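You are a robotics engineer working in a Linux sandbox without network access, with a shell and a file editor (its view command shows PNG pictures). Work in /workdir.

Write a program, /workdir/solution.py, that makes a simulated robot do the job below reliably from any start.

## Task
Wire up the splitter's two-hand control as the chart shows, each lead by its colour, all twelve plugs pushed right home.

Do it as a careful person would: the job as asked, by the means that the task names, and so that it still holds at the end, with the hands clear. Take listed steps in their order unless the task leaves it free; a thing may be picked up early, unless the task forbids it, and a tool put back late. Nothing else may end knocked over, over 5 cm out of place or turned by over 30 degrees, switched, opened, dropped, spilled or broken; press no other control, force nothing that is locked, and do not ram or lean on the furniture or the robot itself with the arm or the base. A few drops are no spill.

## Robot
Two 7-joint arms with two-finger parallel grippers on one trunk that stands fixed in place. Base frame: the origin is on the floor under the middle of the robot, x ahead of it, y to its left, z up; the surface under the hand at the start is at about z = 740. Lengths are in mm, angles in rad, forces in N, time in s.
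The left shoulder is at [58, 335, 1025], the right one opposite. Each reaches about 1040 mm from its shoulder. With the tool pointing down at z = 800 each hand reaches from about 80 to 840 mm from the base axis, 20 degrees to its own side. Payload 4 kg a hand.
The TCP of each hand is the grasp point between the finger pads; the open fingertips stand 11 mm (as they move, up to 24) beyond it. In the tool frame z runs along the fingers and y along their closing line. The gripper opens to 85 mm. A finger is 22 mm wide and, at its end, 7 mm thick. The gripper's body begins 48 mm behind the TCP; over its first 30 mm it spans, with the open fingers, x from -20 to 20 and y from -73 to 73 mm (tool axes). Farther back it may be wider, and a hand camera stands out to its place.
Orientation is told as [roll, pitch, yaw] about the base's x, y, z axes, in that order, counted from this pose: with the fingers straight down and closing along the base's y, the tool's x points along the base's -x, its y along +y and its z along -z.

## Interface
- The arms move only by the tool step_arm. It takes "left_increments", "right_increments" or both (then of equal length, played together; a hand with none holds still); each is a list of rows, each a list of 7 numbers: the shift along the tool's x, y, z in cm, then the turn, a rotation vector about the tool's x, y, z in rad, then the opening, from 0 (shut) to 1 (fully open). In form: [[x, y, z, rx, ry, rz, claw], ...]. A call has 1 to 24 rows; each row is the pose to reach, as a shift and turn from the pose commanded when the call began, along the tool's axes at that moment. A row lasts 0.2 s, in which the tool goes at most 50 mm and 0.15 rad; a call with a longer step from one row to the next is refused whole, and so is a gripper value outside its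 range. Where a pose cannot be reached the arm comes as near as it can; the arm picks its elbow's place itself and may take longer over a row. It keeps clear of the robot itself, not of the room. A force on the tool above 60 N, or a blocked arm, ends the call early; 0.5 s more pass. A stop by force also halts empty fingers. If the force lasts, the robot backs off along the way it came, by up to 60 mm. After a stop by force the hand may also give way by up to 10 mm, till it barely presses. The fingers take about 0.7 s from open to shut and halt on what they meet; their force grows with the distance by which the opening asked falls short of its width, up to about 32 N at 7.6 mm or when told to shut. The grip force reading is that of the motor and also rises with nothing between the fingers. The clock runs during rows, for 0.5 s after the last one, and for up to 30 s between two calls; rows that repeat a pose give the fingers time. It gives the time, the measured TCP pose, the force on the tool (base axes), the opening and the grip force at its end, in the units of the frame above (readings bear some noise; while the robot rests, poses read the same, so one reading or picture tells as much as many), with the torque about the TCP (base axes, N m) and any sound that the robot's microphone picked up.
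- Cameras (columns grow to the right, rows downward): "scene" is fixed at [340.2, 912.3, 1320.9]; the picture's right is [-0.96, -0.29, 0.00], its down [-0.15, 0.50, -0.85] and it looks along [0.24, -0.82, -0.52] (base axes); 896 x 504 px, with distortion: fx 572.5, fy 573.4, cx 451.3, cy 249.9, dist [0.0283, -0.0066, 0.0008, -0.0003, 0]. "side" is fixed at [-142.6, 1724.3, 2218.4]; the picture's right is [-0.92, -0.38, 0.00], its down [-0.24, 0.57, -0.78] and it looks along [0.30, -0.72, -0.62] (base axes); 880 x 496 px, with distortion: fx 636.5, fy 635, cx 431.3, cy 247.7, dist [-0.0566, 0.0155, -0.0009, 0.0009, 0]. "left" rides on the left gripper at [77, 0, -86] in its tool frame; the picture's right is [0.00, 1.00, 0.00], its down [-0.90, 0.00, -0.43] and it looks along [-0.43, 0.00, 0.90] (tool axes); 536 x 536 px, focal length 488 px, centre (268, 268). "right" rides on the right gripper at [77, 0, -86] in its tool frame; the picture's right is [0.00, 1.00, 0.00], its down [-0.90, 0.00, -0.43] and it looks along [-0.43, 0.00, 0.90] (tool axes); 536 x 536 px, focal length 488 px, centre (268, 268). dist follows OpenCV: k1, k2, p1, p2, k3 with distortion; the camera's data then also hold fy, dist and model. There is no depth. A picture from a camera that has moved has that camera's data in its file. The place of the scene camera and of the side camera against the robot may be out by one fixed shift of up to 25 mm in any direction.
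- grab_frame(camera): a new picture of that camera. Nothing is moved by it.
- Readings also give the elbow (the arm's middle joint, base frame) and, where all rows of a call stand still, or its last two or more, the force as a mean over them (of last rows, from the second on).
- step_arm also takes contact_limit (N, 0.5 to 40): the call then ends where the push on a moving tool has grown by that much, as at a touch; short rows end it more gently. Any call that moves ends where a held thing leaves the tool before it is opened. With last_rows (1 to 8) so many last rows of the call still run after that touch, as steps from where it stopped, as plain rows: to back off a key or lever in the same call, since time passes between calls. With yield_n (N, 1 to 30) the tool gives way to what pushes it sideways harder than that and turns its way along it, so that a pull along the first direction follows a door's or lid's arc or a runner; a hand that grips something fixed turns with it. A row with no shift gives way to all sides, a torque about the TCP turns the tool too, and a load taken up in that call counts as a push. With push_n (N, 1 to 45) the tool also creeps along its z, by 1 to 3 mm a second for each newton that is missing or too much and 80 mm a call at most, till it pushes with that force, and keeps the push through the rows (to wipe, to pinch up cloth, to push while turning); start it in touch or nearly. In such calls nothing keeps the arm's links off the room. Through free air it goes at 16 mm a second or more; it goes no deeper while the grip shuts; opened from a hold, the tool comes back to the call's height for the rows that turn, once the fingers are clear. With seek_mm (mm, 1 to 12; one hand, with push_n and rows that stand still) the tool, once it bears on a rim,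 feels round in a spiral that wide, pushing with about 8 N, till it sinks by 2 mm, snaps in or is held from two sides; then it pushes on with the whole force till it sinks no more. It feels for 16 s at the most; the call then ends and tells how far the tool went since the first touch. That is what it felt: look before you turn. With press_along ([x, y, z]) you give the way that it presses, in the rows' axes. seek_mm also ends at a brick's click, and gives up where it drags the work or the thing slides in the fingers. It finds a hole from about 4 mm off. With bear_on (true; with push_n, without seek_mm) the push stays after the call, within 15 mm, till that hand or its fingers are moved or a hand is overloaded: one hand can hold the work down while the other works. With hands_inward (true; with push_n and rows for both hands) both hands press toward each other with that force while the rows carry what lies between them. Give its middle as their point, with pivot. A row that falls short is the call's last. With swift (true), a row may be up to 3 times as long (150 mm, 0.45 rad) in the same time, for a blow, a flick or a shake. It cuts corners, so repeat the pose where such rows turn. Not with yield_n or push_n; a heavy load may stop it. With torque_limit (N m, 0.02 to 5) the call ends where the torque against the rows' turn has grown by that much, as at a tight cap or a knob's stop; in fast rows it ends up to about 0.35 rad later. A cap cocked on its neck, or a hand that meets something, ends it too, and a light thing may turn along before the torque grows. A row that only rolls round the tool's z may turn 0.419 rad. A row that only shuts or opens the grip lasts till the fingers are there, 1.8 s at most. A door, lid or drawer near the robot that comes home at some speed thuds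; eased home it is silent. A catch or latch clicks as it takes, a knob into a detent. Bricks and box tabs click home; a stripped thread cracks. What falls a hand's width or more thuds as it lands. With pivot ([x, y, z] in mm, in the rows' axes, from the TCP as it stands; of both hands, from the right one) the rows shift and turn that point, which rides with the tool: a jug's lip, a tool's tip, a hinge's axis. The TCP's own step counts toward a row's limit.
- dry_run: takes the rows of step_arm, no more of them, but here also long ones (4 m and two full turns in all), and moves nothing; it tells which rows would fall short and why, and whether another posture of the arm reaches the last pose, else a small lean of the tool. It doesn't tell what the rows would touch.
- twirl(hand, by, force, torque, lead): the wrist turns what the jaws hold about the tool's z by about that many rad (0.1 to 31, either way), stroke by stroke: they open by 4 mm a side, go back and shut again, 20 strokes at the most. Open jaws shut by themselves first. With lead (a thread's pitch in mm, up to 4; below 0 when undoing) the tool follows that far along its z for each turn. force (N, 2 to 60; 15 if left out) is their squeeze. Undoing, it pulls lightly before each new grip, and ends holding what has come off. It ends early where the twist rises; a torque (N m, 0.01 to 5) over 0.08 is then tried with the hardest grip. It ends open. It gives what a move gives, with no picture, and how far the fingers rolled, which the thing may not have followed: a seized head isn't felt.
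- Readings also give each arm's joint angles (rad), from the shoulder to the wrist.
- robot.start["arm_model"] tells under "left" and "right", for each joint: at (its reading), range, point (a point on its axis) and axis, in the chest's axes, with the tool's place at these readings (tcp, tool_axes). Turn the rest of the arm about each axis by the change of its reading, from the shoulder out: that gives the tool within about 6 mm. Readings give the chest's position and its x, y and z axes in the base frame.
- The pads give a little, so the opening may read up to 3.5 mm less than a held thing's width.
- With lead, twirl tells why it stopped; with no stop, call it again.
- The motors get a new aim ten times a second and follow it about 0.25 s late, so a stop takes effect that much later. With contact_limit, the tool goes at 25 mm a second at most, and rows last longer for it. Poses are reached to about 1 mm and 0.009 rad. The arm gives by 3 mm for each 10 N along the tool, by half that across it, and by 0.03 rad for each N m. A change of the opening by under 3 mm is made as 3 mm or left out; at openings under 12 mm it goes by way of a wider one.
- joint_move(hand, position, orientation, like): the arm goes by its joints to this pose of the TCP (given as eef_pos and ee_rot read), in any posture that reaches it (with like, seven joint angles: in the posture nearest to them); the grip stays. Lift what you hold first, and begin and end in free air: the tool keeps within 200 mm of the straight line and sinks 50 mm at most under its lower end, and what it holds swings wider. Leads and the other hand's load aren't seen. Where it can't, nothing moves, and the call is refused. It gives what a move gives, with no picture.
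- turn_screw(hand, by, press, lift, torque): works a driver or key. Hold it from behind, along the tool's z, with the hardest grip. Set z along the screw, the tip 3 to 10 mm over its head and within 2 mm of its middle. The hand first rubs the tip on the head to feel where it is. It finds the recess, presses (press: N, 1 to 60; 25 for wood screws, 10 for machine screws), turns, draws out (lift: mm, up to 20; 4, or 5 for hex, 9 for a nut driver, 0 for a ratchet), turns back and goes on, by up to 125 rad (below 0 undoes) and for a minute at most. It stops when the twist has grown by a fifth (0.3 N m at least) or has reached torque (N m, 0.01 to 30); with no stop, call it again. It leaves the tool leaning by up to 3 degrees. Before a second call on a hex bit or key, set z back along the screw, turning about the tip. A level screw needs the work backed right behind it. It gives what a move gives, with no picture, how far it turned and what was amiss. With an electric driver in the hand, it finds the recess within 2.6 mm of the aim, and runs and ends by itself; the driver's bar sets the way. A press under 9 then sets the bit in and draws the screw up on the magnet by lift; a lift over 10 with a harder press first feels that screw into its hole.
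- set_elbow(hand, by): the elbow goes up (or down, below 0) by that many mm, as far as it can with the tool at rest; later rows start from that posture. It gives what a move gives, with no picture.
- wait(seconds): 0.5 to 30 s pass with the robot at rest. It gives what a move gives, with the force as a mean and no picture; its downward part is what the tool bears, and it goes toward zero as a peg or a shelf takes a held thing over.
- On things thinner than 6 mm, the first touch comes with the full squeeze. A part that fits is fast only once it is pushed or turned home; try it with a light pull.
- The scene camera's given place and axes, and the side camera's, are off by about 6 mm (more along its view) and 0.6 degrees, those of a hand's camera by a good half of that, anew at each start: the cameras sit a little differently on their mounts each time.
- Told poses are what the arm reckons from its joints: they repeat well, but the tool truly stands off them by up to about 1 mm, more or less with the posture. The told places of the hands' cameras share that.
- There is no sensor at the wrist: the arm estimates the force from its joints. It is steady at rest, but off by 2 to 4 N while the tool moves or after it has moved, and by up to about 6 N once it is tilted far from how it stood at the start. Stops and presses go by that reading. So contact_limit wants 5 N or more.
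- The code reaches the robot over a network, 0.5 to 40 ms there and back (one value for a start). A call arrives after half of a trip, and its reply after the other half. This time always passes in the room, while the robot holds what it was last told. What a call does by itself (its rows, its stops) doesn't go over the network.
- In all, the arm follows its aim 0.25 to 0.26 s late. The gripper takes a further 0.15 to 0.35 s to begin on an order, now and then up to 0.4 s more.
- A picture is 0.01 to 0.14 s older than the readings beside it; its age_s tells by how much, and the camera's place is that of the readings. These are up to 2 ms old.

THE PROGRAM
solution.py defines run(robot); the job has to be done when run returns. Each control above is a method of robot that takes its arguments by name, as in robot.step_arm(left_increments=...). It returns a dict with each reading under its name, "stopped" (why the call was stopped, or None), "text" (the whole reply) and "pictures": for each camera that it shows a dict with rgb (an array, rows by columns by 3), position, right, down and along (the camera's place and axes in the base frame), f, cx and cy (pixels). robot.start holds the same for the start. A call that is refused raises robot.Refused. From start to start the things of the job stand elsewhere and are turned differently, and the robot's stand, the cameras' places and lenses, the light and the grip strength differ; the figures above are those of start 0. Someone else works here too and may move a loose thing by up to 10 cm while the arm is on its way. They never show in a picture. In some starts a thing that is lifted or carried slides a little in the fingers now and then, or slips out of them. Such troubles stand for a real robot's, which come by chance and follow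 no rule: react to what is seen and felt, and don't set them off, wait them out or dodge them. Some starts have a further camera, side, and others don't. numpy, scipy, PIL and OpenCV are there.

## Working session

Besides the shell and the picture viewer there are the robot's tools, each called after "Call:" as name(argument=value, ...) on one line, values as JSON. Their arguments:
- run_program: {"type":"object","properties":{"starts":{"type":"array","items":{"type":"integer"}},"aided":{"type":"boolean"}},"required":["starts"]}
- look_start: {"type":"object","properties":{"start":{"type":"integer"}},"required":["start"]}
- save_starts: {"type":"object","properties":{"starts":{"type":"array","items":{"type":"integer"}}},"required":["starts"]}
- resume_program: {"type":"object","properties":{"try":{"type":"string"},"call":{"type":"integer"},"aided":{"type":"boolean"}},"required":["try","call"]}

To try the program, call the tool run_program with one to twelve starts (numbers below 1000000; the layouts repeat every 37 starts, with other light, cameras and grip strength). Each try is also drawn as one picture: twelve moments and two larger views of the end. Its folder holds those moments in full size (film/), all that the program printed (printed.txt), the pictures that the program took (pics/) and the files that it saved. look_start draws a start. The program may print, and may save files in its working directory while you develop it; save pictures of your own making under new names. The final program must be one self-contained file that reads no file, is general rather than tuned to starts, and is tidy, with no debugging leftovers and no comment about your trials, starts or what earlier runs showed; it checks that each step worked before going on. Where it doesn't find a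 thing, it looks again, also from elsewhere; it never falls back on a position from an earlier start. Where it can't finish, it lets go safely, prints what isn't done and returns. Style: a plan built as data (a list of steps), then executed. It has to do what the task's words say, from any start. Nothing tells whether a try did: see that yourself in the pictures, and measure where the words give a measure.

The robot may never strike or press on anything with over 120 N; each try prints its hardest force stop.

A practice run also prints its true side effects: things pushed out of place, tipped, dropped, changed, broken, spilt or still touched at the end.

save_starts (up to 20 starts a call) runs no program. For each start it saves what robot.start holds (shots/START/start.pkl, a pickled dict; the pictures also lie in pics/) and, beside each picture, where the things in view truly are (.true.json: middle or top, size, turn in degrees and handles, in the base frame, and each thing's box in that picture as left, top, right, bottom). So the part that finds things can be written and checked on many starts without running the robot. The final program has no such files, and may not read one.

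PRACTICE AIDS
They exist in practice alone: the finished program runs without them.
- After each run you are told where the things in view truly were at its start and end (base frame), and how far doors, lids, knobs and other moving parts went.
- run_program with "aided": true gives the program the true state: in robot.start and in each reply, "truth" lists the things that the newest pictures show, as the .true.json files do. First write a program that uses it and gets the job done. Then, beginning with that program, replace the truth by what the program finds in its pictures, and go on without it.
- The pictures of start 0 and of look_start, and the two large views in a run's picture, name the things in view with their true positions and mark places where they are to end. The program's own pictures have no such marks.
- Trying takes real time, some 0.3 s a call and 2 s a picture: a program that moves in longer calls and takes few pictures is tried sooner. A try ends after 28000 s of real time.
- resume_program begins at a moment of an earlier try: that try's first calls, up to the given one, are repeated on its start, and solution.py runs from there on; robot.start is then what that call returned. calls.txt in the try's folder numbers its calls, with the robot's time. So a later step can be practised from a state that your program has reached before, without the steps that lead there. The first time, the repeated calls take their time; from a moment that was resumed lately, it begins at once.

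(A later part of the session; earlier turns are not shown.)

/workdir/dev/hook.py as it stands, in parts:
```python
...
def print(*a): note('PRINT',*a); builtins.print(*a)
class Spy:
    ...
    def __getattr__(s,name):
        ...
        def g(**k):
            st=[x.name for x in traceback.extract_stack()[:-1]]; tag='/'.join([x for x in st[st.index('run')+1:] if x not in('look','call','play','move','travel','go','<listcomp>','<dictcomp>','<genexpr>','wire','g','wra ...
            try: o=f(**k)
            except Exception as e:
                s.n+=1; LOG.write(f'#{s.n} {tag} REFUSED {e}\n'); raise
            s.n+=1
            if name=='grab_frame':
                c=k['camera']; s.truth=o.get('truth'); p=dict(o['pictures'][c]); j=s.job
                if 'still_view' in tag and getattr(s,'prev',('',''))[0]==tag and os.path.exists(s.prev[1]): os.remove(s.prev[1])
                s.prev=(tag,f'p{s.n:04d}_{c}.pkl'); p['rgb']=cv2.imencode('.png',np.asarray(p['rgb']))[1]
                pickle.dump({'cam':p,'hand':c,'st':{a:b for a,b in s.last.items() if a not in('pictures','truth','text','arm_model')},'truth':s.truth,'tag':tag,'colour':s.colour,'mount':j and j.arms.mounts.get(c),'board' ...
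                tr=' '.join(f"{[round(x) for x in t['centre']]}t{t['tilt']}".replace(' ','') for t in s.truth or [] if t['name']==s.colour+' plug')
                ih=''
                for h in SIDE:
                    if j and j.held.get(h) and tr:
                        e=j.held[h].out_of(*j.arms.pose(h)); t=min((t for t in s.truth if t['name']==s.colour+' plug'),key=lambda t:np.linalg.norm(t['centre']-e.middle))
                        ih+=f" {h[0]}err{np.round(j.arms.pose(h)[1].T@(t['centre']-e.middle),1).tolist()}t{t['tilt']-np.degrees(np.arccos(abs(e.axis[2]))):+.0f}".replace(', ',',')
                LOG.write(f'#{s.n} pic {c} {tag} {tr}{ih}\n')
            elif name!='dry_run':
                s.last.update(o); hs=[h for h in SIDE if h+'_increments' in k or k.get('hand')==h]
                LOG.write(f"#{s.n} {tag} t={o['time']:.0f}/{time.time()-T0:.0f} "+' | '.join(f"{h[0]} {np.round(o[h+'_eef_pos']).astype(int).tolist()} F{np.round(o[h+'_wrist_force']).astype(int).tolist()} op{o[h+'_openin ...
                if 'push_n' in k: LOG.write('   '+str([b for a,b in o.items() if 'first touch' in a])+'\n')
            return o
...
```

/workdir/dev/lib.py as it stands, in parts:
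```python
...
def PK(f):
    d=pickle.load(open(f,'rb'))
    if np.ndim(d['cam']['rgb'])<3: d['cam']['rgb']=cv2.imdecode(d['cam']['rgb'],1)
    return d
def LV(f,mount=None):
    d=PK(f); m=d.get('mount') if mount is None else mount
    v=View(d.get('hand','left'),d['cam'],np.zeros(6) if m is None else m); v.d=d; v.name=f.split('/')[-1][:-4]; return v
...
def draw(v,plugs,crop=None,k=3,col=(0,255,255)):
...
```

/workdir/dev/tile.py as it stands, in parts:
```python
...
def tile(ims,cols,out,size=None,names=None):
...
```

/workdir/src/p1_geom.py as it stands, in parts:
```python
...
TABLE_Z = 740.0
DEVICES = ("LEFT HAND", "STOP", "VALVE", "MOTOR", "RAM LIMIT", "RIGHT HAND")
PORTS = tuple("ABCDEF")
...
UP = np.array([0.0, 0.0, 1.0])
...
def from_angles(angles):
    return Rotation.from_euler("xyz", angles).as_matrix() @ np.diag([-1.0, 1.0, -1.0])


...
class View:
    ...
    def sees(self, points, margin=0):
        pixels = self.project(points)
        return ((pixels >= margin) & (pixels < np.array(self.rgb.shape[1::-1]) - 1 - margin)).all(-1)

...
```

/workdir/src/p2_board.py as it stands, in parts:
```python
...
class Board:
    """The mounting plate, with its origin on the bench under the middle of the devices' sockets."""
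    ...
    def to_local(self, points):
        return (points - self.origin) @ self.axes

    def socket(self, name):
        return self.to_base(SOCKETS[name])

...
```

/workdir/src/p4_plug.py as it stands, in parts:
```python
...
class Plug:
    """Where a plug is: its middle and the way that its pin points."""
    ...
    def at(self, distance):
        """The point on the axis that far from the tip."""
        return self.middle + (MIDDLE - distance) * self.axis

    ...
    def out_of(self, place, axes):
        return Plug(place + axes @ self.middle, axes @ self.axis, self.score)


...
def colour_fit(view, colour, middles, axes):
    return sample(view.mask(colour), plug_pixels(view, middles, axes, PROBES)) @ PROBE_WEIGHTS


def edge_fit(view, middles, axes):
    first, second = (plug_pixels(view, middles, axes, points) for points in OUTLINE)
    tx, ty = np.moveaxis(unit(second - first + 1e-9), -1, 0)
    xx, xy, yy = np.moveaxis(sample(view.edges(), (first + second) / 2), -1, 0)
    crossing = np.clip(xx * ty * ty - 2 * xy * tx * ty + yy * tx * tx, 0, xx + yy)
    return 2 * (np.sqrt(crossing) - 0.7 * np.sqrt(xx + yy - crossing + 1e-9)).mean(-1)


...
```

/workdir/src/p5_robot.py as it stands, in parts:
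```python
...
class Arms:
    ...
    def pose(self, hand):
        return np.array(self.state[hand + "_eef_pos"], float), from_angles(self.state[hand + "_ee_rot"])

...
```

```bash
cd /workdir; ls runs | tail -20; ls runs/013_start3 | head -8; ls runs/013_start3/film; ls runs/013_start3 | tail -12; cat dev/lib.py dev/tile.py; nproc
```

```text
010_start11
010_start15
010_start18
010_start2
010_start22
010_start26
010_start3
010_start33
010_start34
010_start5
010_start8
011_start0
012_start0
012_start3
013_start0
013_start3
014_start0
015_start0
016_start0
017_start0
calls.txt
film
film.png
log.txt
p0004_left.pkl
p0005_right.pkl
p0007_left.pkl
p0008_right.pkl
00_0s.png
01_38s.png
02_76s.png
03_102s.png
04_147s.png
05_189s.png
06_265s.png
07_327s.png
08_456s.png
09_566s.png
10_738s.png
11_804s.png
p0562_right.pkl
p0564_right.pkl
p0566_right.pkl
p0574_left.pkl
p0575_right.pkl
p0577_left.pkl
p0578_right.pkl
p0580_left.pkl
p0581_right.pkl
pics
printed.txt
solution.py
import sys,time,glob,pickle,json; sys.path.insert(0,'/workdir/dev')
exec(''.join(open(f).read() for f in sorted(glob.glob('/workdir/src/p[1-4]*.py'))))
from tile import tile
def PK(f):
    d=pickle.load(open(f,'rb'))
    if np.ndim(d['cam']['rgb'])<3: d['cam']['rgb']=cv2.imdecode(d['cam']['rgb'],1)
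    return d
def LV(f,mount=None):
    d=PK(f); m=d.get('mount') if mount is None else mount
    v=View(d.get('hand','left'),d['cam'],np.zeros(6) if m is None else m); v.d=d; v.name=f.split('/')[-1][:-4]; return v
def u8(v): return (np.clip(v.rgb,0,1)*255).astype(np.uint8)
def draw(v,plugs,crop=None,k=3,col=(0,255,255)):
    im=u8(v); u=v.project(plugs[0].middle) if plugs else np.array([268,268])
    if crop is None: k=1; o=np.zeros(2)
    else:
        crop=int(crop*v.f/np.linalg.norm(plugs[0].middle-v.position)); o=np.round(u-crop); im=cv2.getRectSubPix(im,(2*crop+1,2*crop+1),(float(o[0]+crop),float(o[1]+crop))); k=k/(2*crop+1)
        im=cv2.resize(im,None,fx=k,fy=k,interpolation=cv2.INTER_CUBIC)
    for p in plugs:
        for q in plug_pixels(v,p.middle[None],p.axis[None],OUTLINE.mean(0))[0]:
            q=(q-o+.5)*k-.5; cv2.circle(im,(int(q[0]*8),int(q[1]*8)),7,col,-1,cv2.LINE_AA,3)
    return im
def tl(p): return round(float(np.degrees(np.arccos(-p.axis[2]))),1)
import sys, cv2, numpy as np, pickle
def tile(ims,cols,out,size=None,names=None):
    r=[]
    for i,im in enumerate(ims):
        im=np.ascontiguousarray(im)
        if size: im=cv2.resize(im,(size,int(size*im.shape[0]/im.shape[1])),interpolation=cv2.INTER_AREA if size<im.shape[1] else cv2.INTER_CUBIC)
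        im=im.copy()
        if names: cv2.putText(im,str(names[i]),(4,16),0,.55,(0,255,255),1,cv2.LINE_AA)
        r.append(im)
    h=max(i.shape[0] for i in r); w=max(i.shape[1] for i in r)
    r=[cv2.copyMakeBorder(i,0,h-i.shape[0],0,w-i.shape[1],cv2.BORDER_CONSTANT) for i in r]
    while len(r)%cols: r.append(r[0]*0)
    cv2.imwrite(out,np.vstack([np.hstack(r[i:i+cols]) for i in range(0,len(r),cols)])[:,:,::-1])
if __name__=='__main__':
    cols=int(sys.argv[1]); size=int(sys.argv[2]); fs=sys.argv[3:]
    ims=[]
    for f in fs:
        if f.endswith('.pkl'): im=pickle.load(open(f,'rb'))['cam']['rgb']; ims.append(im if im.ndim==3 else cv2.imdecode(im,1))
        else: ims.append(cv2.imread(f)[:,:,::-1])
    tile(ims,cols,'/workdir/view/t.png',size,[f.split('/')[-1].split('.')[0] for f in fs])
2
```

View /workdir/runs/013_start3/film.png

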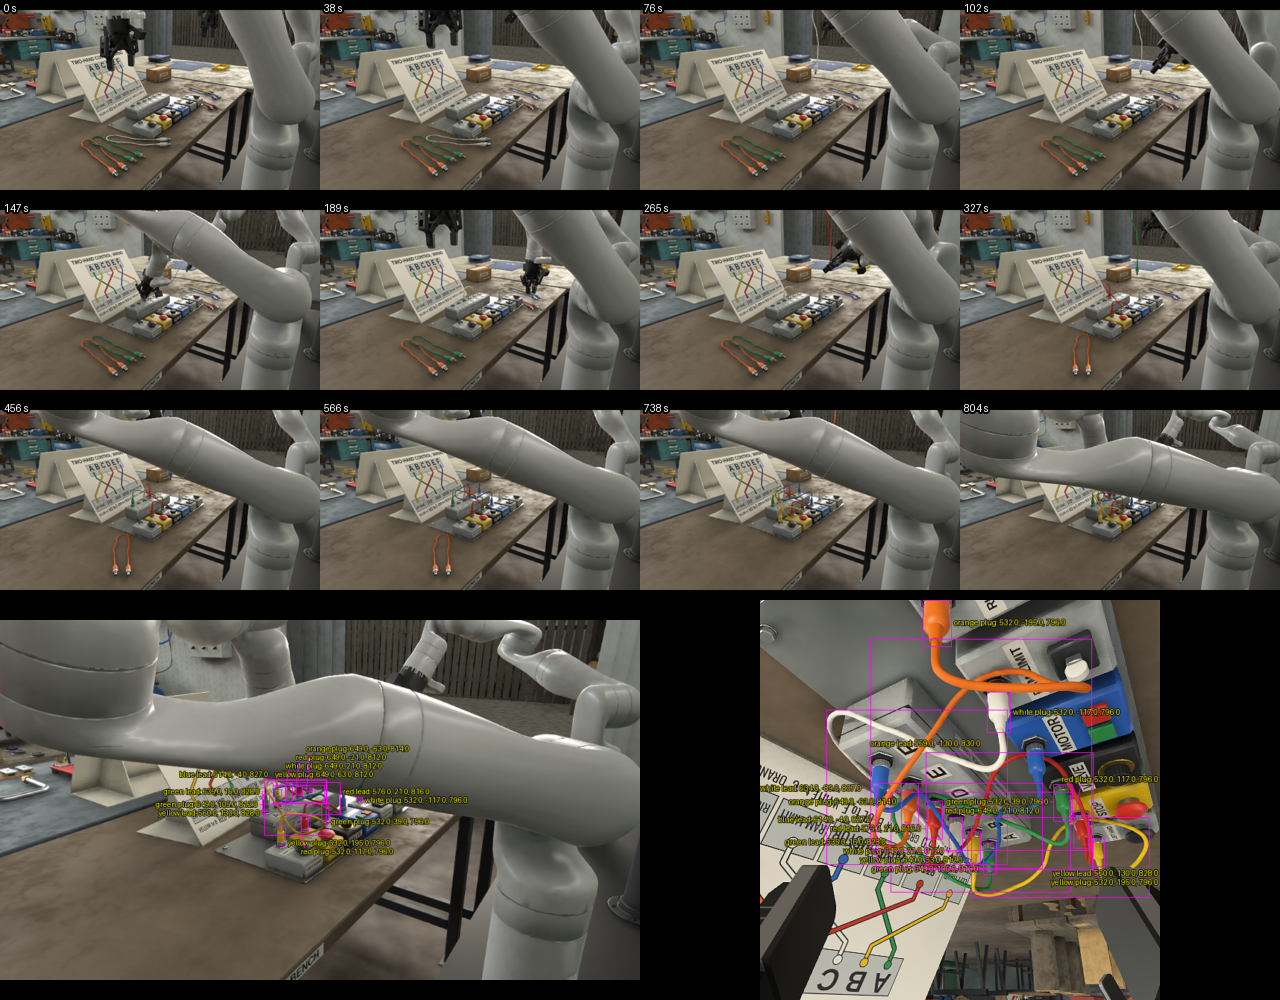

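```bash
cd /workdir; sed -n 20,125p runs/013_start3/log.txt | cut -c1-190
```

```text
#19 pic right spot_lead/look_from [396,233,747]t90 [415,205,747]t90
#20 pick_up t=45/40 l [363,278,898] F[0,-1,0] op85.3 j[-0.8,0.6,-1.4,2.1,-2.4,-1.0,-1.6] e1368  
#21 pic left pick_up [396,233,747]t90 [415,205,747]t90
#22 pick_up t=47/42 l [397,236,846] F[0,-1,0] op27.9 j[-0.5,0.8,-1.2,2.1,-2.2,-1.0,-1.8] e1334  
#23 pic left pick_up [396,233,747]t90 [415,205,747]t90
>> lying [394.1 233.3 750.2] [-0.84 -0.54 -0.05] 2.07 0.3 True 28
#24 pick_up t=49/44 l [396,236,788] F[1,-1,0] op27.9 j[-0.4,0.8,-1.0,2.1,-2.1,-0.8,-1.9] e1306  
#25 pick_up/feel t=50/45 l [396,236,766] F[0,-2,0] op27.9 j[-0.4,0.9,-1.0,2.2,-2.0,-0.8,-2.0] e1295  
#26 pick_up/grip t=52/46 l [396,236,766] F[0,-2,0] op14.5 j[-0.4,0.9,-1.0,2.2,-2.0,-0.8,-2.0] e1295  
#27 pick_up/lift t=56/59 l [471,234,1290] F[2,-1,1] op14.5 j[-1.2,0.6,-2.4,1.6,-2.1,-1.4,-0.8] e1370  
#28 take_hanging/watch_hanging t=59/65 l [466,25,1339] F[-1,0,1] op14.5 j[-0.6,0.7,-2.2,1.4,-2.2,-1.2,-0.3] e1338  
#29 watch_hanging/swing_to t=63/73 r [480,-125,1090] F[1,0,0] op85.3 j[-0.6,1.2,-2.1,1.5,-2.2,-1.5,0.4] e1200  
#30 pic right watch_hanging/still_view [474,13,1327]t35 [527,-36,961]t9 lerr[-1.4,0.7,3.0]t+3
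#31 still_view/wait t=65/77   
#32 pic right watch_hanging/still_view [474,13,1327]t35 [472,-58,961]t1 lerr[-1.3,0.9,3.1]t+3
#33 still_view/wait t=66/81   
#34 pic right watch_hanging/still_view [474,13,1327]t35 [500,-38,959]t5 lerr[-1.3,0.9,3.1]t+3
#35 still_view/wait t=68/85   
#36 pic right watch_hanging/still_view [474,13,1327]t35 [495,-51,960]t4 lerr[-1.3,0.9,3.1]t+3
#37 still_view/wait t=70/89   
#38 pic right watch_hanging/still_view [474,13,1327]t35 [480,-46,960]t2 lerr[-1.3,0.9,3.1]t+3
#39 still_view/wait t=72/93   
#40 pic right watch_hanging/still_view [474,13,1327]t35 [509,-42,959]t6 lerr[-1.3,0.9,3.1]t+3
#41 still_view/wait t=74/97   
#42 pic right watch_hanging/still_view [474,13,1327]t35 [472,-53,960]t0 lerr[-1.3,0.9,3.1]t+3
#43 still_view/wait t=76/101   
#44 pic right watch_hanging/still_view [474,13,1327]t35 [512,-37,959]t7 lerr[-1.3,0.9,3.1]t+3
#45 still_view/wait t=78/105   
#46 pic right watch_hanging/still_view [474,13,1327]t35 [475,-54,960]t1 lerr[-1.3,0.9,3.1]t+3
#47 still_view/wait t=80/109   
#48 pic right watch_hanging/still_view [474,13,1327]t35 [506,-39,959]t6 lerr[-1.3,0.9,3.1]t+3
#49 take_hanging/watch_hanging t=82/114 r [372,-63,1090] F[1,-1,-1] op60.5 j[-0.8,0.4,-2.0,2.0,-2.2,-1.0,-1.1] e1414  
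#50 pic right take_hanging/watch_hanging [474,13,1327]t35 [492,-45,959]t4 lerr[-1.3,0.9,3.1]t+3
>> BAD find_hanging [490.  12. 913.] 1.0546862974216245
>> hanging [486.  -46.  960.9] [-0.63 -0.18 -0.75] 11.08 2.5
#51 take_hanging t=87/122 r [526,-142,1002] F[1,2,2] op60.1 j[-0.1,1.2,-1.0,0.6,-3.0,-2.1,1.0] e1190  
>> PRINT white lead: the right hand fell short of its aim
#52 take_hanging/watch_hanging t=89/124 l [466,25,1339] F[0,0,0] op14.5 j[-0.6,0.7,-2.2,1.4,-2.2,-1.2,-0.3] e1338  
#53 watch_hanging/swing_to t=92/128 r [480,-125,1090] F[0,1,0] op60.5 j[-0.6,1.2,-2.1,1.5,-2.2,-1.5,0.4] e1198  
#54 pic right watch_hanging/still_view [474,13,1327]t35 [491,-46,959]t4 lerr[-1.3,0.9,3.1]t+3
#55 still_view/wait t=94/130   
#56 pic right watch_hanging/still_view [474,13,1327]t35 [491,-46,959]t4 lerr[-1.3,0.9,3.1]t+3
#57 still_view/wait t=96/132   
#58 pic right watch_hanging/still_view [474,13,1327]t35 [491,-46,959]t4 lerr[-1.3,0.9,3.1]t+3
#59 take_hanging/watch_hanging t=98/136 r [372,-63,1090] F[0,-1,-1] op60.5 j[-0.8,0.4,-2.0,2.0,-2.2,-1.0,-1.1] e1414  
#60 pic right take_hanging/watch_hanging [474,13,1327]t35 [491,-46,959]t4 lerr[-1.3,1.0,3.0]t+3
>> BAD find_hanging [ 554.    6. 1021.] 1.1660205340013403
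>> hanging [491.9 -52.9 958.9] [ 0.12 -0.25 -0.96] 11.09 2.8
#61 take_hanging t=102/142 r [432,-69,974] F[-2,-2,-1] op60.5 j[0.2,0.4,-1.1,2.1,-1.8,-1.0,-1.6] e1412  
#62 pic right take_hanging [474,13,1327]t35 [491,-46,959]t4 lerr[-1.4,0.9,3.1]t+3
>> hanging [492.7 -52.6 956.8] [ 0.1  -0.14 -0.98] 0.96 3.5 h20 s34
#63 take_hanging t=104/146 r [480,-54,973] F[0,2,-1] op60.5 j[0.1,0.5,-1.0,2.0,-1.8,-0.9,-1.5] e1402  
#64 pic right take_hanging [474,13,1327]t35 [491,-46,959]t4 lerr[-1.3,0.9,3.0]t+3
#65 take_hanging/grip t=105/149 r [480,-54,973] F[0,0,-1] op14.5 j[0.1,0.5,-1.0,2.0,-1.8,-0.9,-1.5] e1402  
#66 pic right take_hanging [474,13,1327]t35 [495,-51,960]t10 lerr[-1.3,0.9,3.1]t+3 rerr[-4.1,0.1,-1.0]t+0
#67 let_hang t=108/155 l [480,140,1149] F[-1,-2,2] op14.5 j[-0.7,1.4,-2.3,1.6,-2.2,-1.4,0.4] e1085 | r [470,-130,1151] F[0,0,0] op14.5 j[-0.9,0.8,-2.0,1.8,-2.3,-1.1,-0.2] e1324  
#68 let_hang t=109/159 l [480,140,1149] F[-1,0,1] op14.5 j[-0.9,1.2,-2.0,1.6,-2.6,-1.1,0.7] e1179  
#69 let_hang t=111/164 l [479,16,974] F[-2,0,2] op14.5 j[-0.7,1.8,-1.7,1.9,-2.3,-0.5,0.9] e921 | r [464,-25,1340] F[0,0,-2] op14.5 j[-0.7,0.6,-2.1,1.4,-2.4,-1.1,-0.1] e1364  
#70 pic left let_hang [479,-3,971]t5 [473,-10,1332]t21 lerr[-1.8,-0.2,2.9]t+4 rerr[-3.5,-0.4,-1.1]t+1
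#71 let_hang/grip t=113/167 l [479,15,974] F[-2,0,1] op60.1 j[-0.7,1.8,-1.7,1.9,-2.3,-0.5,0.9] e922  
#72 let_hang t=115/171 l [480,124,1090] F[0,-1,-1] op60.1 j[-0.7,1.0,-1.8,1.5,-2.5,-1.3,0.6] e1272  
#73 take_hanging/watch_hanging t=117/174 r [464,-26,1340] F[0,0,0] op14.5 j[-0.7,0.6,-2.1,1.4,-2.4,-1.1,-0.1] e1363  
#74 watch_hanging/swing_to t=119/177 l [481,125,1090] F[1,0,1] op60.1 j[-0.6,1.2,-2.1,1.5,-2.2,-1.5,0.4] e1198  
#75 pic left watch_hanging/still_view [480,16,987]t27 [473,-10,1332]t21 rerr[-3.9,0.1,-1.1]t+1
#76 still_view/wait t=120/179   
#77 pic left watch_hanging/still_view [480,16,987]t27 [473,-10,1332]t21 rerr[-3.9,0.0,-1.0]t+1
#78 still_view/wait t=122/181   
#79 pic left watch_hanging/still_view [480,16,987]t27 [473,-10,1332]t21 rerr[-3.9,0.1,-1.0]t+1
#80 take_hanging/watch_hanging t=125/185 l [371,62,1090] F[0,-2,2] op60.1 j[-0.8,0.4,-2.0,2.0,-2.2,-1.0,-1.1] e1415  
#81 pic left take_hanging/watch_hanging [480,16,987]t27 [473,-10,1332]t21 rerr[-3.9,0.1,-1.0]t+1
>> BAD find_hanging [479.  13. 986.] 1.5728553908584217
>> hanging [478.9  13.3 985.7] [-0.42 -0.08 -0.9 ] 11.57 1.8
#82 take_hanging t=128/190 l [481,75,1000] F[-1,-1,1] op60.1 j[-0.4,1.4,-1.9,1.4,-2.3,-1.5,0.2] e1111  
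#83 pic left take_hanging [480,16,987]t27 [473,-10,1332]t21 rerr[-3.9,0.2,-0.8]t+1
>> hanging [479.2  13.8 985.8] [-0.43 -0.07 -0.9 ] 1.57 2.4 h-85 s33
#84 take_hanging t=130/192 l [486,26,1001] F[0,-1,1] op60.1 j[-0.3,1.4,-1.9,1.4,-2.3,-1.4,0.2] e1118  
#85 pic left take_hanging [480,16,987]t27 [473,-10,1332]t21 rerr[-3.9,0.1,-0.9]t+1
#86 take_hanging/grip t=132/195 l [486,26,1001] F[0,-1,1] op14.7 j[-0.3,1.4,-1.9,1.4,-2.3,-1.4,0.2] e1118  
#87 pic left take_hanging [481,16,987]t26 [473,-10,1332]t21 lerr[0.5,0.6,-2.7]t+0 rerr[-3.9,0.1,-0.9]t+1
#88 plug_in/inspect t=134/200 l [450,85,1020] F[-1,-2,0] op14.7 j[-0.7,0.9,-1.9,2.1,-1.8,-0.9,-0.7] e1298 | r [450,-85,1020] F[0,0,0] op14.5 j[-0.8,0.7,-1.7,2.1,-2.1,-0.6,-0.5] e1360  
#89 pic left plug_in/inspect [457,77,1005]t0 [459,-73,1007]t6 lerr[0.8,0.5,-2.4]t-7 rerr[-3.5,0.2,-1.1]t+0
#90 pic right plug_in/inspect [457,77,1005]t0 [459,-73,1007]t6 lerr[0.8,0.5,-2.4]t-7 rerr[-3.5,0.2,-1.1]t+0
#91 plug_in t=137/206 l [638,28,878] F[1,-2,1] op14.7 j[-0.1,1.1,-1.2,1.7,-1.5,-0.9,-1.2] e1239 | r [522,-198,950] F[-2,0,-1] op14.5 j[-0.9,0.8,-1.5,2.1,-1.9,-0.5,-0.6] e1334  
#92 pic left plug_in [647,24,863]t7 [534,-188,937]t2 lerr[0.4,0.4,-2.9]t+7 rerr[-4.4,-0.0,-1.1]t+1
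>> mouth C [0.  0.2 0. ]
#93 plug_in t=139/210 l [639,28,847] F[0,0,2] op14.7 j[-0.1,1.1,-1.2,1.7,-1.4,-0.9,-1.3] e1225  
#94 pic left plug_in [648,24,831]t7 [534,-188,937]t2 lerr[-0.1,0.2,-2.0]t+7 rerr[-4.5,-0.0,-1.1]t+1
#95 plug_in/push_home t=147/227 l [641,24,832] F[0,0,1] op14.7 j[-0.1,1.1,-1.1,1.7,-1.3,-0.8,-1.4] e1224 stopped in row 3 (left hand): it sank and bears again, or is held from two sides; the
   [[2.1, -3.2, -7.2]]
>> pushed C 9.8 []
#96 pic left plug_in [650,20,817]t4 [534,-188,937]t2 lerr[0.4,-0.3,-2.4]t+2 rerr[-4.4,-0.1,-1.2]t+1
#97 plug_in/push_home t=150/232 l [641,24,832] F[-2,2,26] op14.7 j[-0.1,1.1,-1.1,1.7,-1.4,-0.8,-1.3] e1224  
   []
>> wiggled C 10.5 []
#98 pic left plug_in [650,21,817]t4 [533,-188,937]t2 lerr[0.2,0.8,-3.1]t+3 rerr[-4.0,0.3,-1.1]t+1
#99 plug_in/push_home t=153/236 l [641,25,827] F[2,-2,31] op14.7 j[-0.1,1.1,-1.1,1.7,-1.4,-0.8,-1.3] e1223  snap
   []
>> wiggled C 15.5 ['snap']
#100 pic left plug_in [649,21,812]t1 [533,-188,937]t2 lerr[0.4,0.2,-3.2]t-0 rerr[-4.1,0.3,-1.2]t+1
#101 let_go/grip t=154/239 l [637,26,819] F[-1,0,25] op26.0 j[-0.1,1.1,-1.1,1.7,-1.4,-0.8,-1.3] e1221  
#102 plug_in/let_go t=156/241 l [606,43,854] F[0,0,1] op28.3 j[-0.1,1.0,-1.1,1.8,-1.5,-0.9,-1.3] e1254  
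>> PRINT white lead: the left hand fell short of its aim
#103 plug_in t=159/245 r [523,-122,860] F[-1,0,0] op14.5 j[-0.2,0.7,-0.9,2.2,-1.2,-0.5,-1.7] e1349  
#104 pic right plug_in [649,21,812]t0 [536,-116,846]t1 rerr[-4.1,-0.5,-1.2]t+1
>> mouth RAM LIMIT [-0.2  0.   0. ]
#105 plug_in t=161/249 r [523,-122,828] F[-1,-2,0] op14.5 j[-0.2,0.8,-0.9,2.2,-1.0,-0.6,-1.9] e1318  
```

```bash
cd /workdir; d=runs/013_start3; python dev/tile.py 4 330 $d/p0058_right.pkl $d/p0060_right.pkl $d/p0062_right.pkl $d/p0064_right.pkl $d/p0079_left.pkl $d/p0081_left.pkl $d/p0083_left.pkl $d/p0085_left.pkl $d/p0089_left.pkl $d/p0092_left.pkl $d/p0094_left.pkl $d/p0100_left.pkl
```

```text
(no output)
```

View /workdir/view/t.png

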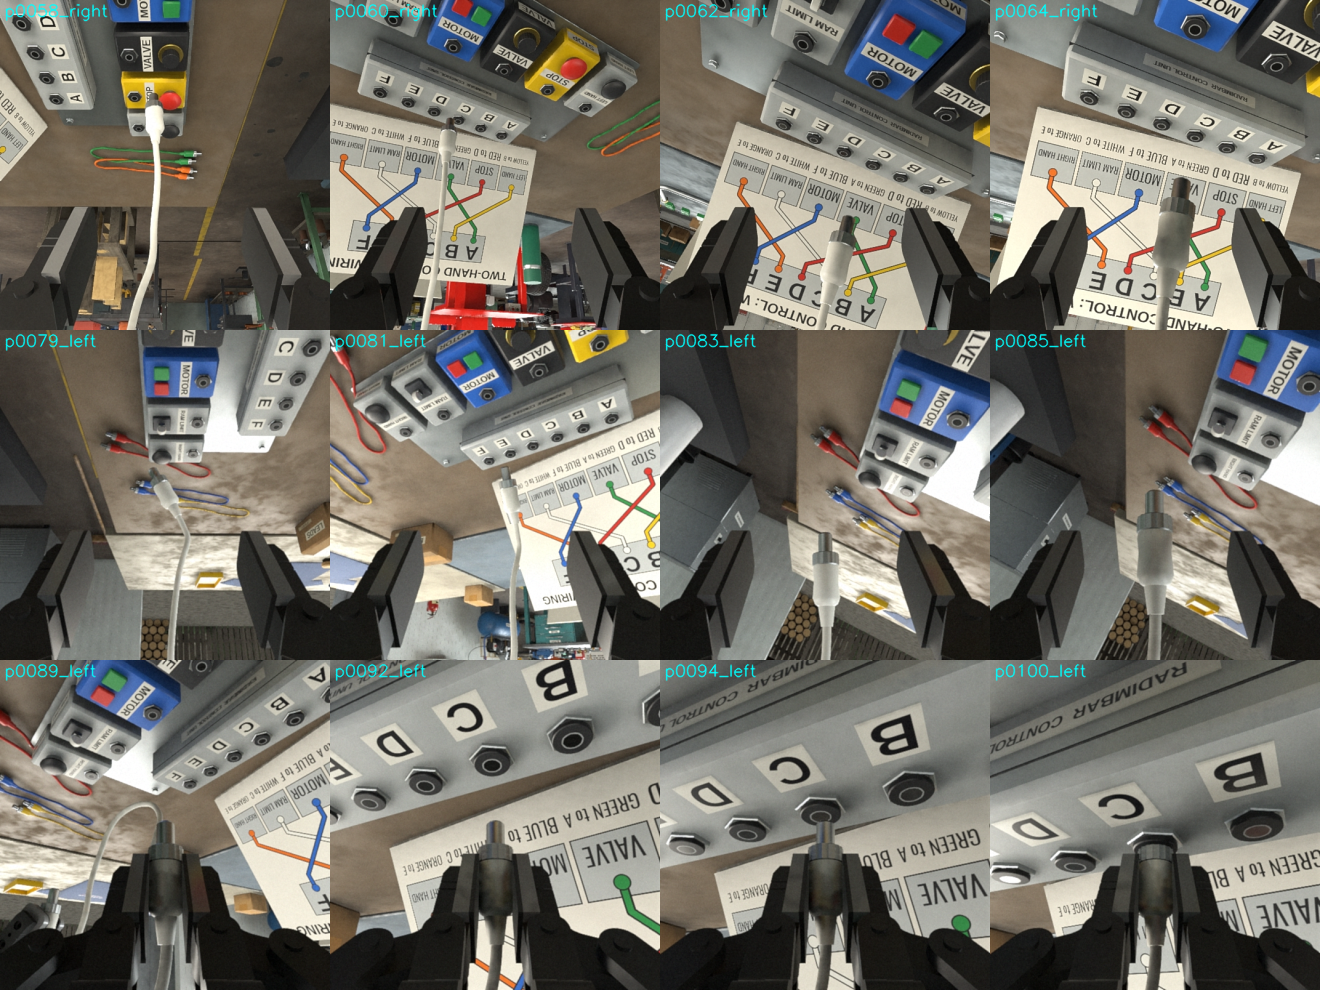

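```bash
cd /workdir; cat > dev/t9.py <<'EOF'
exec(open('/workdir/dev/lib.py').read())
def refit(view, colour, hand_pose, guess):
    grid = np.array(list(product(np.arange(-12, 12.1, 0.5), np.arange(-1.5, 1.6, 0.5), np.arange(-6,6.1,2), np.radians(np.arange(-12, 12.1, 3)))))
    along, across, aside, tilt = grid.T[..., None]
    normal = np.cross([0, 1, 0], guess.axis)
    middles = guess.middle + along * guess.axis + across * [0, 1, 0] + aside*normal
    ways = np.cos(tilt) * guess.axis + np.sin(tilt) * normal
    place, axes = hand_pose
    e=edge_fit(view, place + middles @ axes.T, ways @ axes.T)
    sc = e - 0.01*((along/4)**2+(aside/1.5)**2+(tilt/0.07)**2)[:,0]
    i = sc.argmax()
    return Plug(middles[i], ways[i], e[i]), grid[i]
ims=[]
for run in sys.argv[1:]:
  prev=None
  for f in sorted(glob.glob(run+'/p*.pkl')):
    d=PK(f)
    if d['tag']!='plug_in' or not d['held'][d['hand']]: continue
    h=d['hand']; pose=np.array(d['st'][h+'_eef_pos']),from_angles(d['st'][h+'_ee_rot'])
    g=Plug(*d['held'][h]); e=g.out_of(*pose)
    loc=Board(d['board']).to_local(e.at(0)); hgt=loc[2]-(44 if loc[0]<50 else 61)
    if hgt<25: continue
    v=LV(f); p,x=refit(v,d['colour'],pose,g)
    ts=[t for t in d['truth'] if t['name']==d['colour']+' plug']
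    s=''
    if ts:
        t=min(ts,key=lambda t:np.linalg.norm(t['centre']-e.middle)); o=pose[1].T@(t['centre']-e.middle); s=f"true al {o@g.axis:.1f} as {o@np.cross([0,1,0],g.axis):.1f} t{t['tilt']}"
    print(v.name,d['colour'],x[:3],round(np.degrees(x[3])),round(p.score,2),s)
    ims.append(draw(v,[p.out_of(*pose)],30,200))
tile(ims,8,'view/t.png',160)
EOF
python dev/t9.py runs/013_start3 runs/013_start0
```

```text
p0092_left white [0.  1.5 0. ] 3 0.93 true al -2.2 as 1.9 t7
p0104_right white [-2.  0. -2.] 0 0.82 true al -3.3 as -2.7 t1
p0188_right red [0. 0. 0.] -3 1.01 true al -0.3 as 0.2 t0
p0197_left red [0.5 1.  0. ] -3 1.02 true al -0.7 as 0.6 t0
p0272_left green [-0.5  1.5  0. ] -3 1.13 true al -1.6 as 0.3 t1
p0281_right green [1.5 0.  0. ] -6 0.96 true al -0.2 as 2.0 t1
p0356_right blue [1. 0. 0.] -6 1.03 
p0365_left blue [0. 1. 0.] -6 0.97 
p0454_right yellow [ 2.  0. -2.] -3 1.04 true al -0.4 as -0.3 t0
p0463_left yellow [0.5 1.  0. ] -3 1.02 true al -1.2 as 1.2 t2
p0550_left orange [ 1.   1.5 -2. ] -3 0.91 true al -1.4 as 0.4 t0
p0562_right orange [1.  0.5 0. ] -6 1.0 true al -0.6 as 1.4 t0
p0076_left white [ 1.  0. -2.] -3 0.99 true al 0.3 as -1.1 t1
p0085_right white [ 2. -1.  0.] -3 0.87 true al 1.3 as 0.5 t2
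p0172_right red [ 2.5 -1.   0. ] -3 1.13 true al 2.2 as 0.1 t1
p0181_left red [-0.5  0.   0. ] -3 0.91 true al -1.0 as 2.1 t0
p0272_left green [-0.5 -0.5  0. ] -6 0.91 true al -1.6 as 1.4 t1
p0281_right green [ 0. -1.  0.] -6 1.01 true al 0.1 as 0.0 t0
p0360_right blue [ 0. -1.  0.] -3 1.03 
p0374_right blue [-3.5 -1.   0. ] -3 0.96 
p0384_left blue [-0.5  0.   0. ] -3 0.85 
p0460_right yellow [ 0.5 -1.   0. ] -3 1.01 true al 1.5 as -0.7 t0
p0472_left yellow [-0.5  0.5  0. ] -3 1.01 true al -1.1 as 1.3 t0
p0556_left orange [-2.  0.  0.] -3 0.93 true al -1.4 as 1.8 t1
p0565_right orange [ 1.  -0.5  0. ] -6 1.06 true al 0.3 as 0.7 t0
p0576_right orange [-6. -1.  0.] -3 1.04 true al -7.2 as 3.1 t1
p0587_right orange [-6.5 -1.   2. ] -6 1.06 true al -7.7 as 3.5 t0
p0598_right orange [-6.5 -1.   2. ] -6 1.09 true al -7.6 as 3.5 t0
p0609_right orange [-6.5 -1.   2. ] -6 1.08 true al -7.4 as 3.1 t0
p0620_right orange [-7.  -0.5  2. ] -6 1.06 true al -7.4 as 3.2 t1
p0631_right orange [-7. -1.  2.] -6 1.11 true al -7.8 as 2.9 t0
p0642_right orange [-7. -1.  2.] -6 1.07 true al -7.8 as 3.2 t0
p0653_right orange [-6. -1.  0.] -6 0.96 true al -7.8 as 3.5 t0
```

View /workdir/view/t.png

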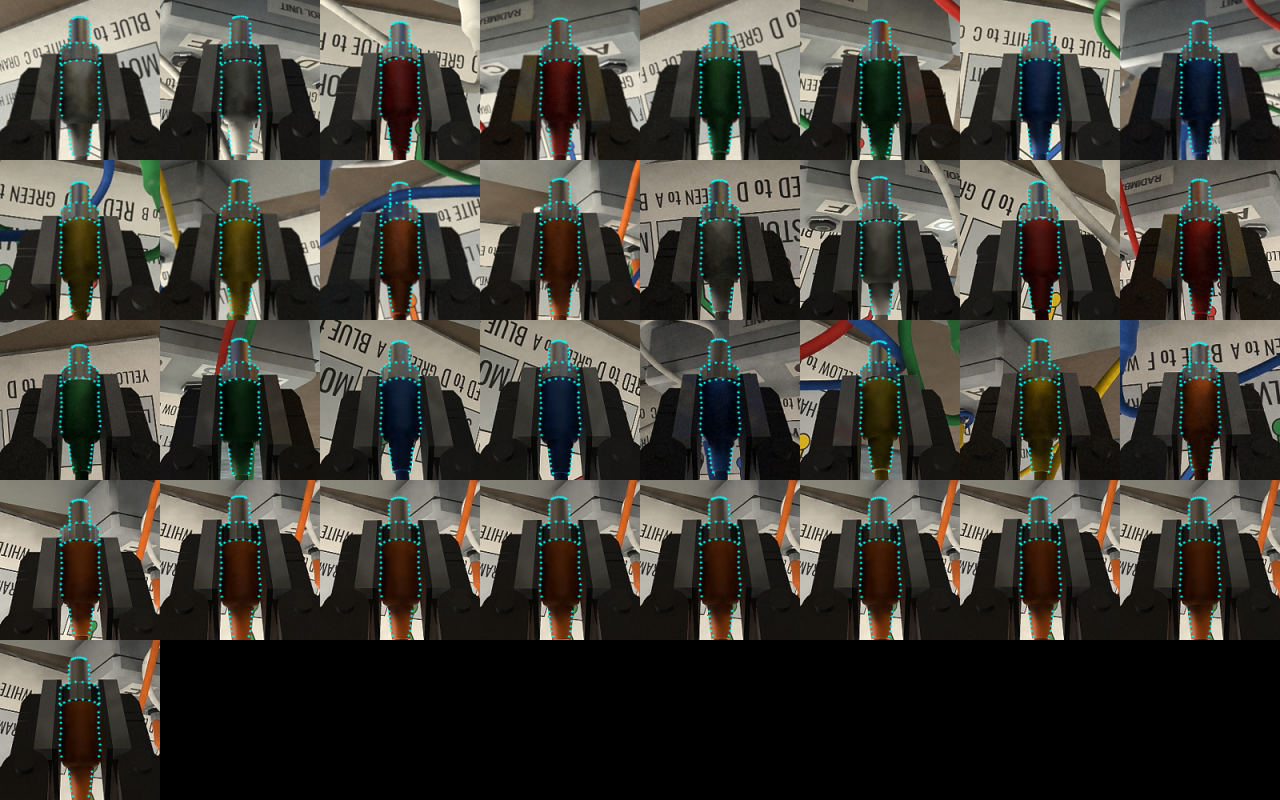

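```bash
cd /workdir; d=runs/013_start3; python dev/tile.py 3 440 $d/p0574_left.pkl $d/p0577_left.pkl $d/p0580_left.pkl $d/p0575_right.pkl $d/p0578_right.pkl $d/p0581_right.pkl
```

```text
(no output)
```

View /workdir/view/t.png

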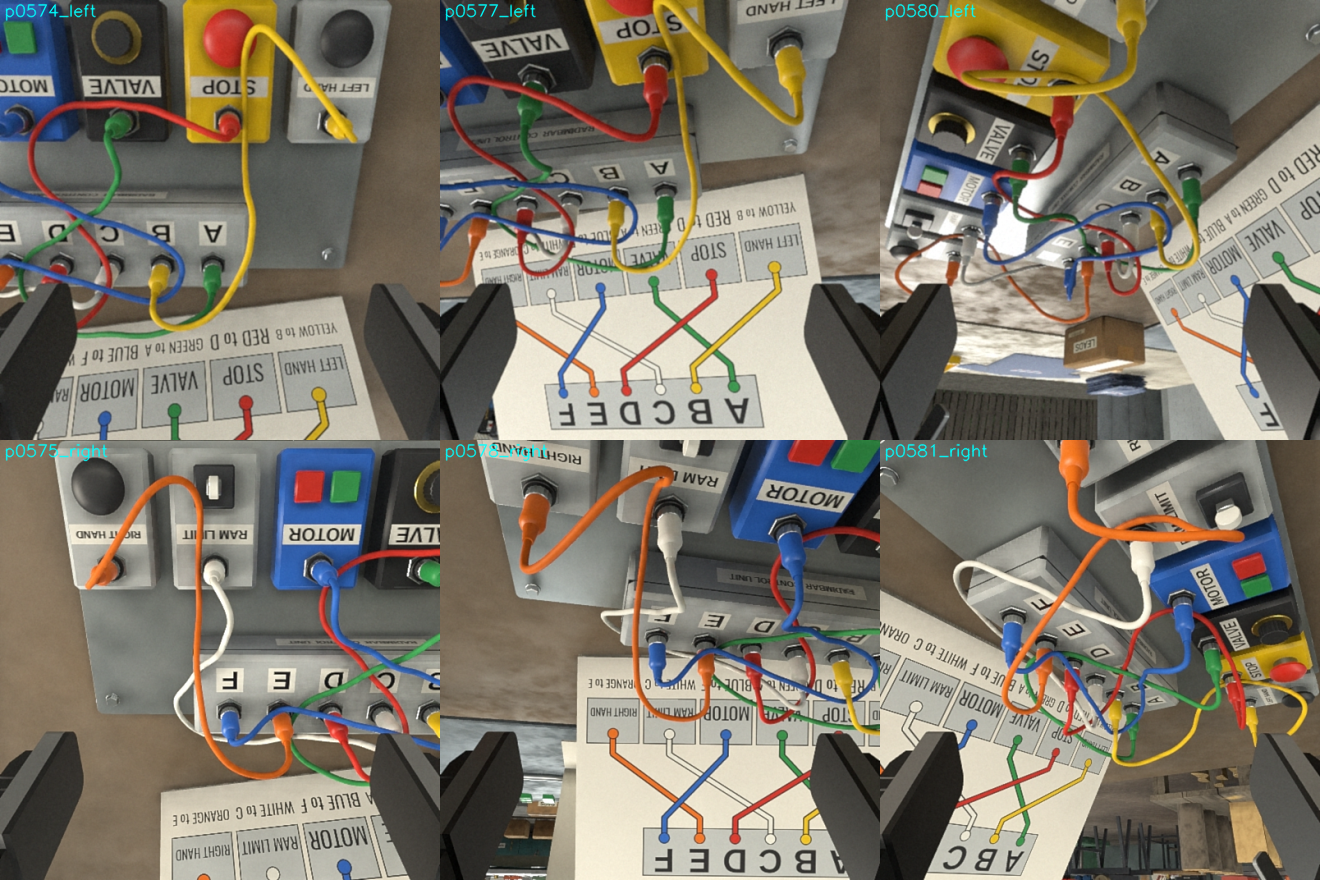

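```bash
cd /workdir; cat > dev/t10.py <<'EOF'
exec(open('/workdir/dev/lib.py').read())
CH={'yellow':('LEFT HAND','B'),'red':('STOP','D'),'green':('VALVE','A'),'blue':('MOTOR','F'),'white':('RAM LIMIT','C'),'orange':('RIGHT HAND','E')}
def standing(view,colour,mouth):
    if not view.sees(mouth+15*UP,25): return None
    g=np.array(list(product([0],np.arange(-1.5,1.6,.5),np.arange(-3,9,.5))))
    m=mouth+11.7*UP+g; a=np.tile(-UP,(len(g),1))
    c=colour_fit(view,colour,m,a); e=edge_fit(view,m,a); i=(c+e).argmax()
    return g[i,2],round(float(c[i]),2),round(float(e[i]),2)
for run in sys.argv[1:]:
    vs=[LV(f) for f in sorted(glob.glob(run+'/p*.pkl'))[-6:]]; b=Board(vs[0].d['board'])
    for c,ss in CH.items():
        for s in ss: print(c[:3],s[:6],[standing(v,c,b.socket(s)) for v in vs if v.sees(b.socket(s)+15*UP,25)])
EOF
python dev/t10.py runs/013_start3 | sed 's/np.float64//g; s/[(),]//g'; tail -5 runs/013_start0/log.txt | cut -c1-150
```

```text
yel LEFT H [1.5 0.73 0.9 1.0 1.0 0.99 1.0 0.79 0.69]
yel B [-0.5 1.0 0.94 0.5 1.0 0.79 0.5 1.0 0.88 7.0 0.78 0.6 1.5 0.99 0.68]
red STOP [-3.0 0.71 0.76 0.5 0.98 0.91 5.0 1.0 0.71 1.0 0.67 0.62]
red D [1.0 0.17 0.45 8.0 0.91 0.52 -3.0 0.94 0.47 1.0 0.62 0.7 0.0 0.82 0.51 1.0 0.69 0.8]
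gre VALVE [-3.0 0.78 0.78 8.0 0.94 0.31 -0.5 0.71 0.52 0.5 1.0 0.88]
gre A [0.5 1.0 0.86 0.0 1.0 0.92 2.0 1.0 0.85 1.5 0.7 0.59]
blu MOTOR [0.0 0.61 0.83 1.5 0.9 0.94 0.0 0.53 0.84 0.5 0.94 0.95]
blu F [0.5 0.94 0.93 1.0 0.95 0.88 -2.0 0.9 0.85 0.0 1.0 0.86]
whi RAM LI [-2.5 0.66 0.92 2.0 0.44 0.84 8.5 0.1 0.43 1.0 0.98 0.79]
whi C [7.0 0.44 0.57 0.0 0.54 0.65 8.5 -0.01 0.44 0.0 0.08 0.4 -3.0 0.1 0.36 0.0 0.65 0.5]
ora RIGHT  [0.5 0.77 0.86 1.0 1.0 0.98 -2.0 0.67 0.64]
ora E [1.5 1.0 0.74 5.0 0.97 0.74 2.5 0.88 0.74 4.0 0.98 0.82 1.5 0.58 0.74]
   []
>> wiggled RIGHT HAND 15.9 []
#661 pic right plug_in [582,-145,800]t0 [699,-13,812]t1 rerr[-2.2,-0.2,-8.1]t-1
#662 plug_in t=928/1798 r [573,-151,837] F[1,-2,0] op14.8 j[-0.3,0.8,-0.9,2.1,-1.2,-0.5,-1.6] e1321  
>> PRINT orange lead: the right hand fell short of its aim
```

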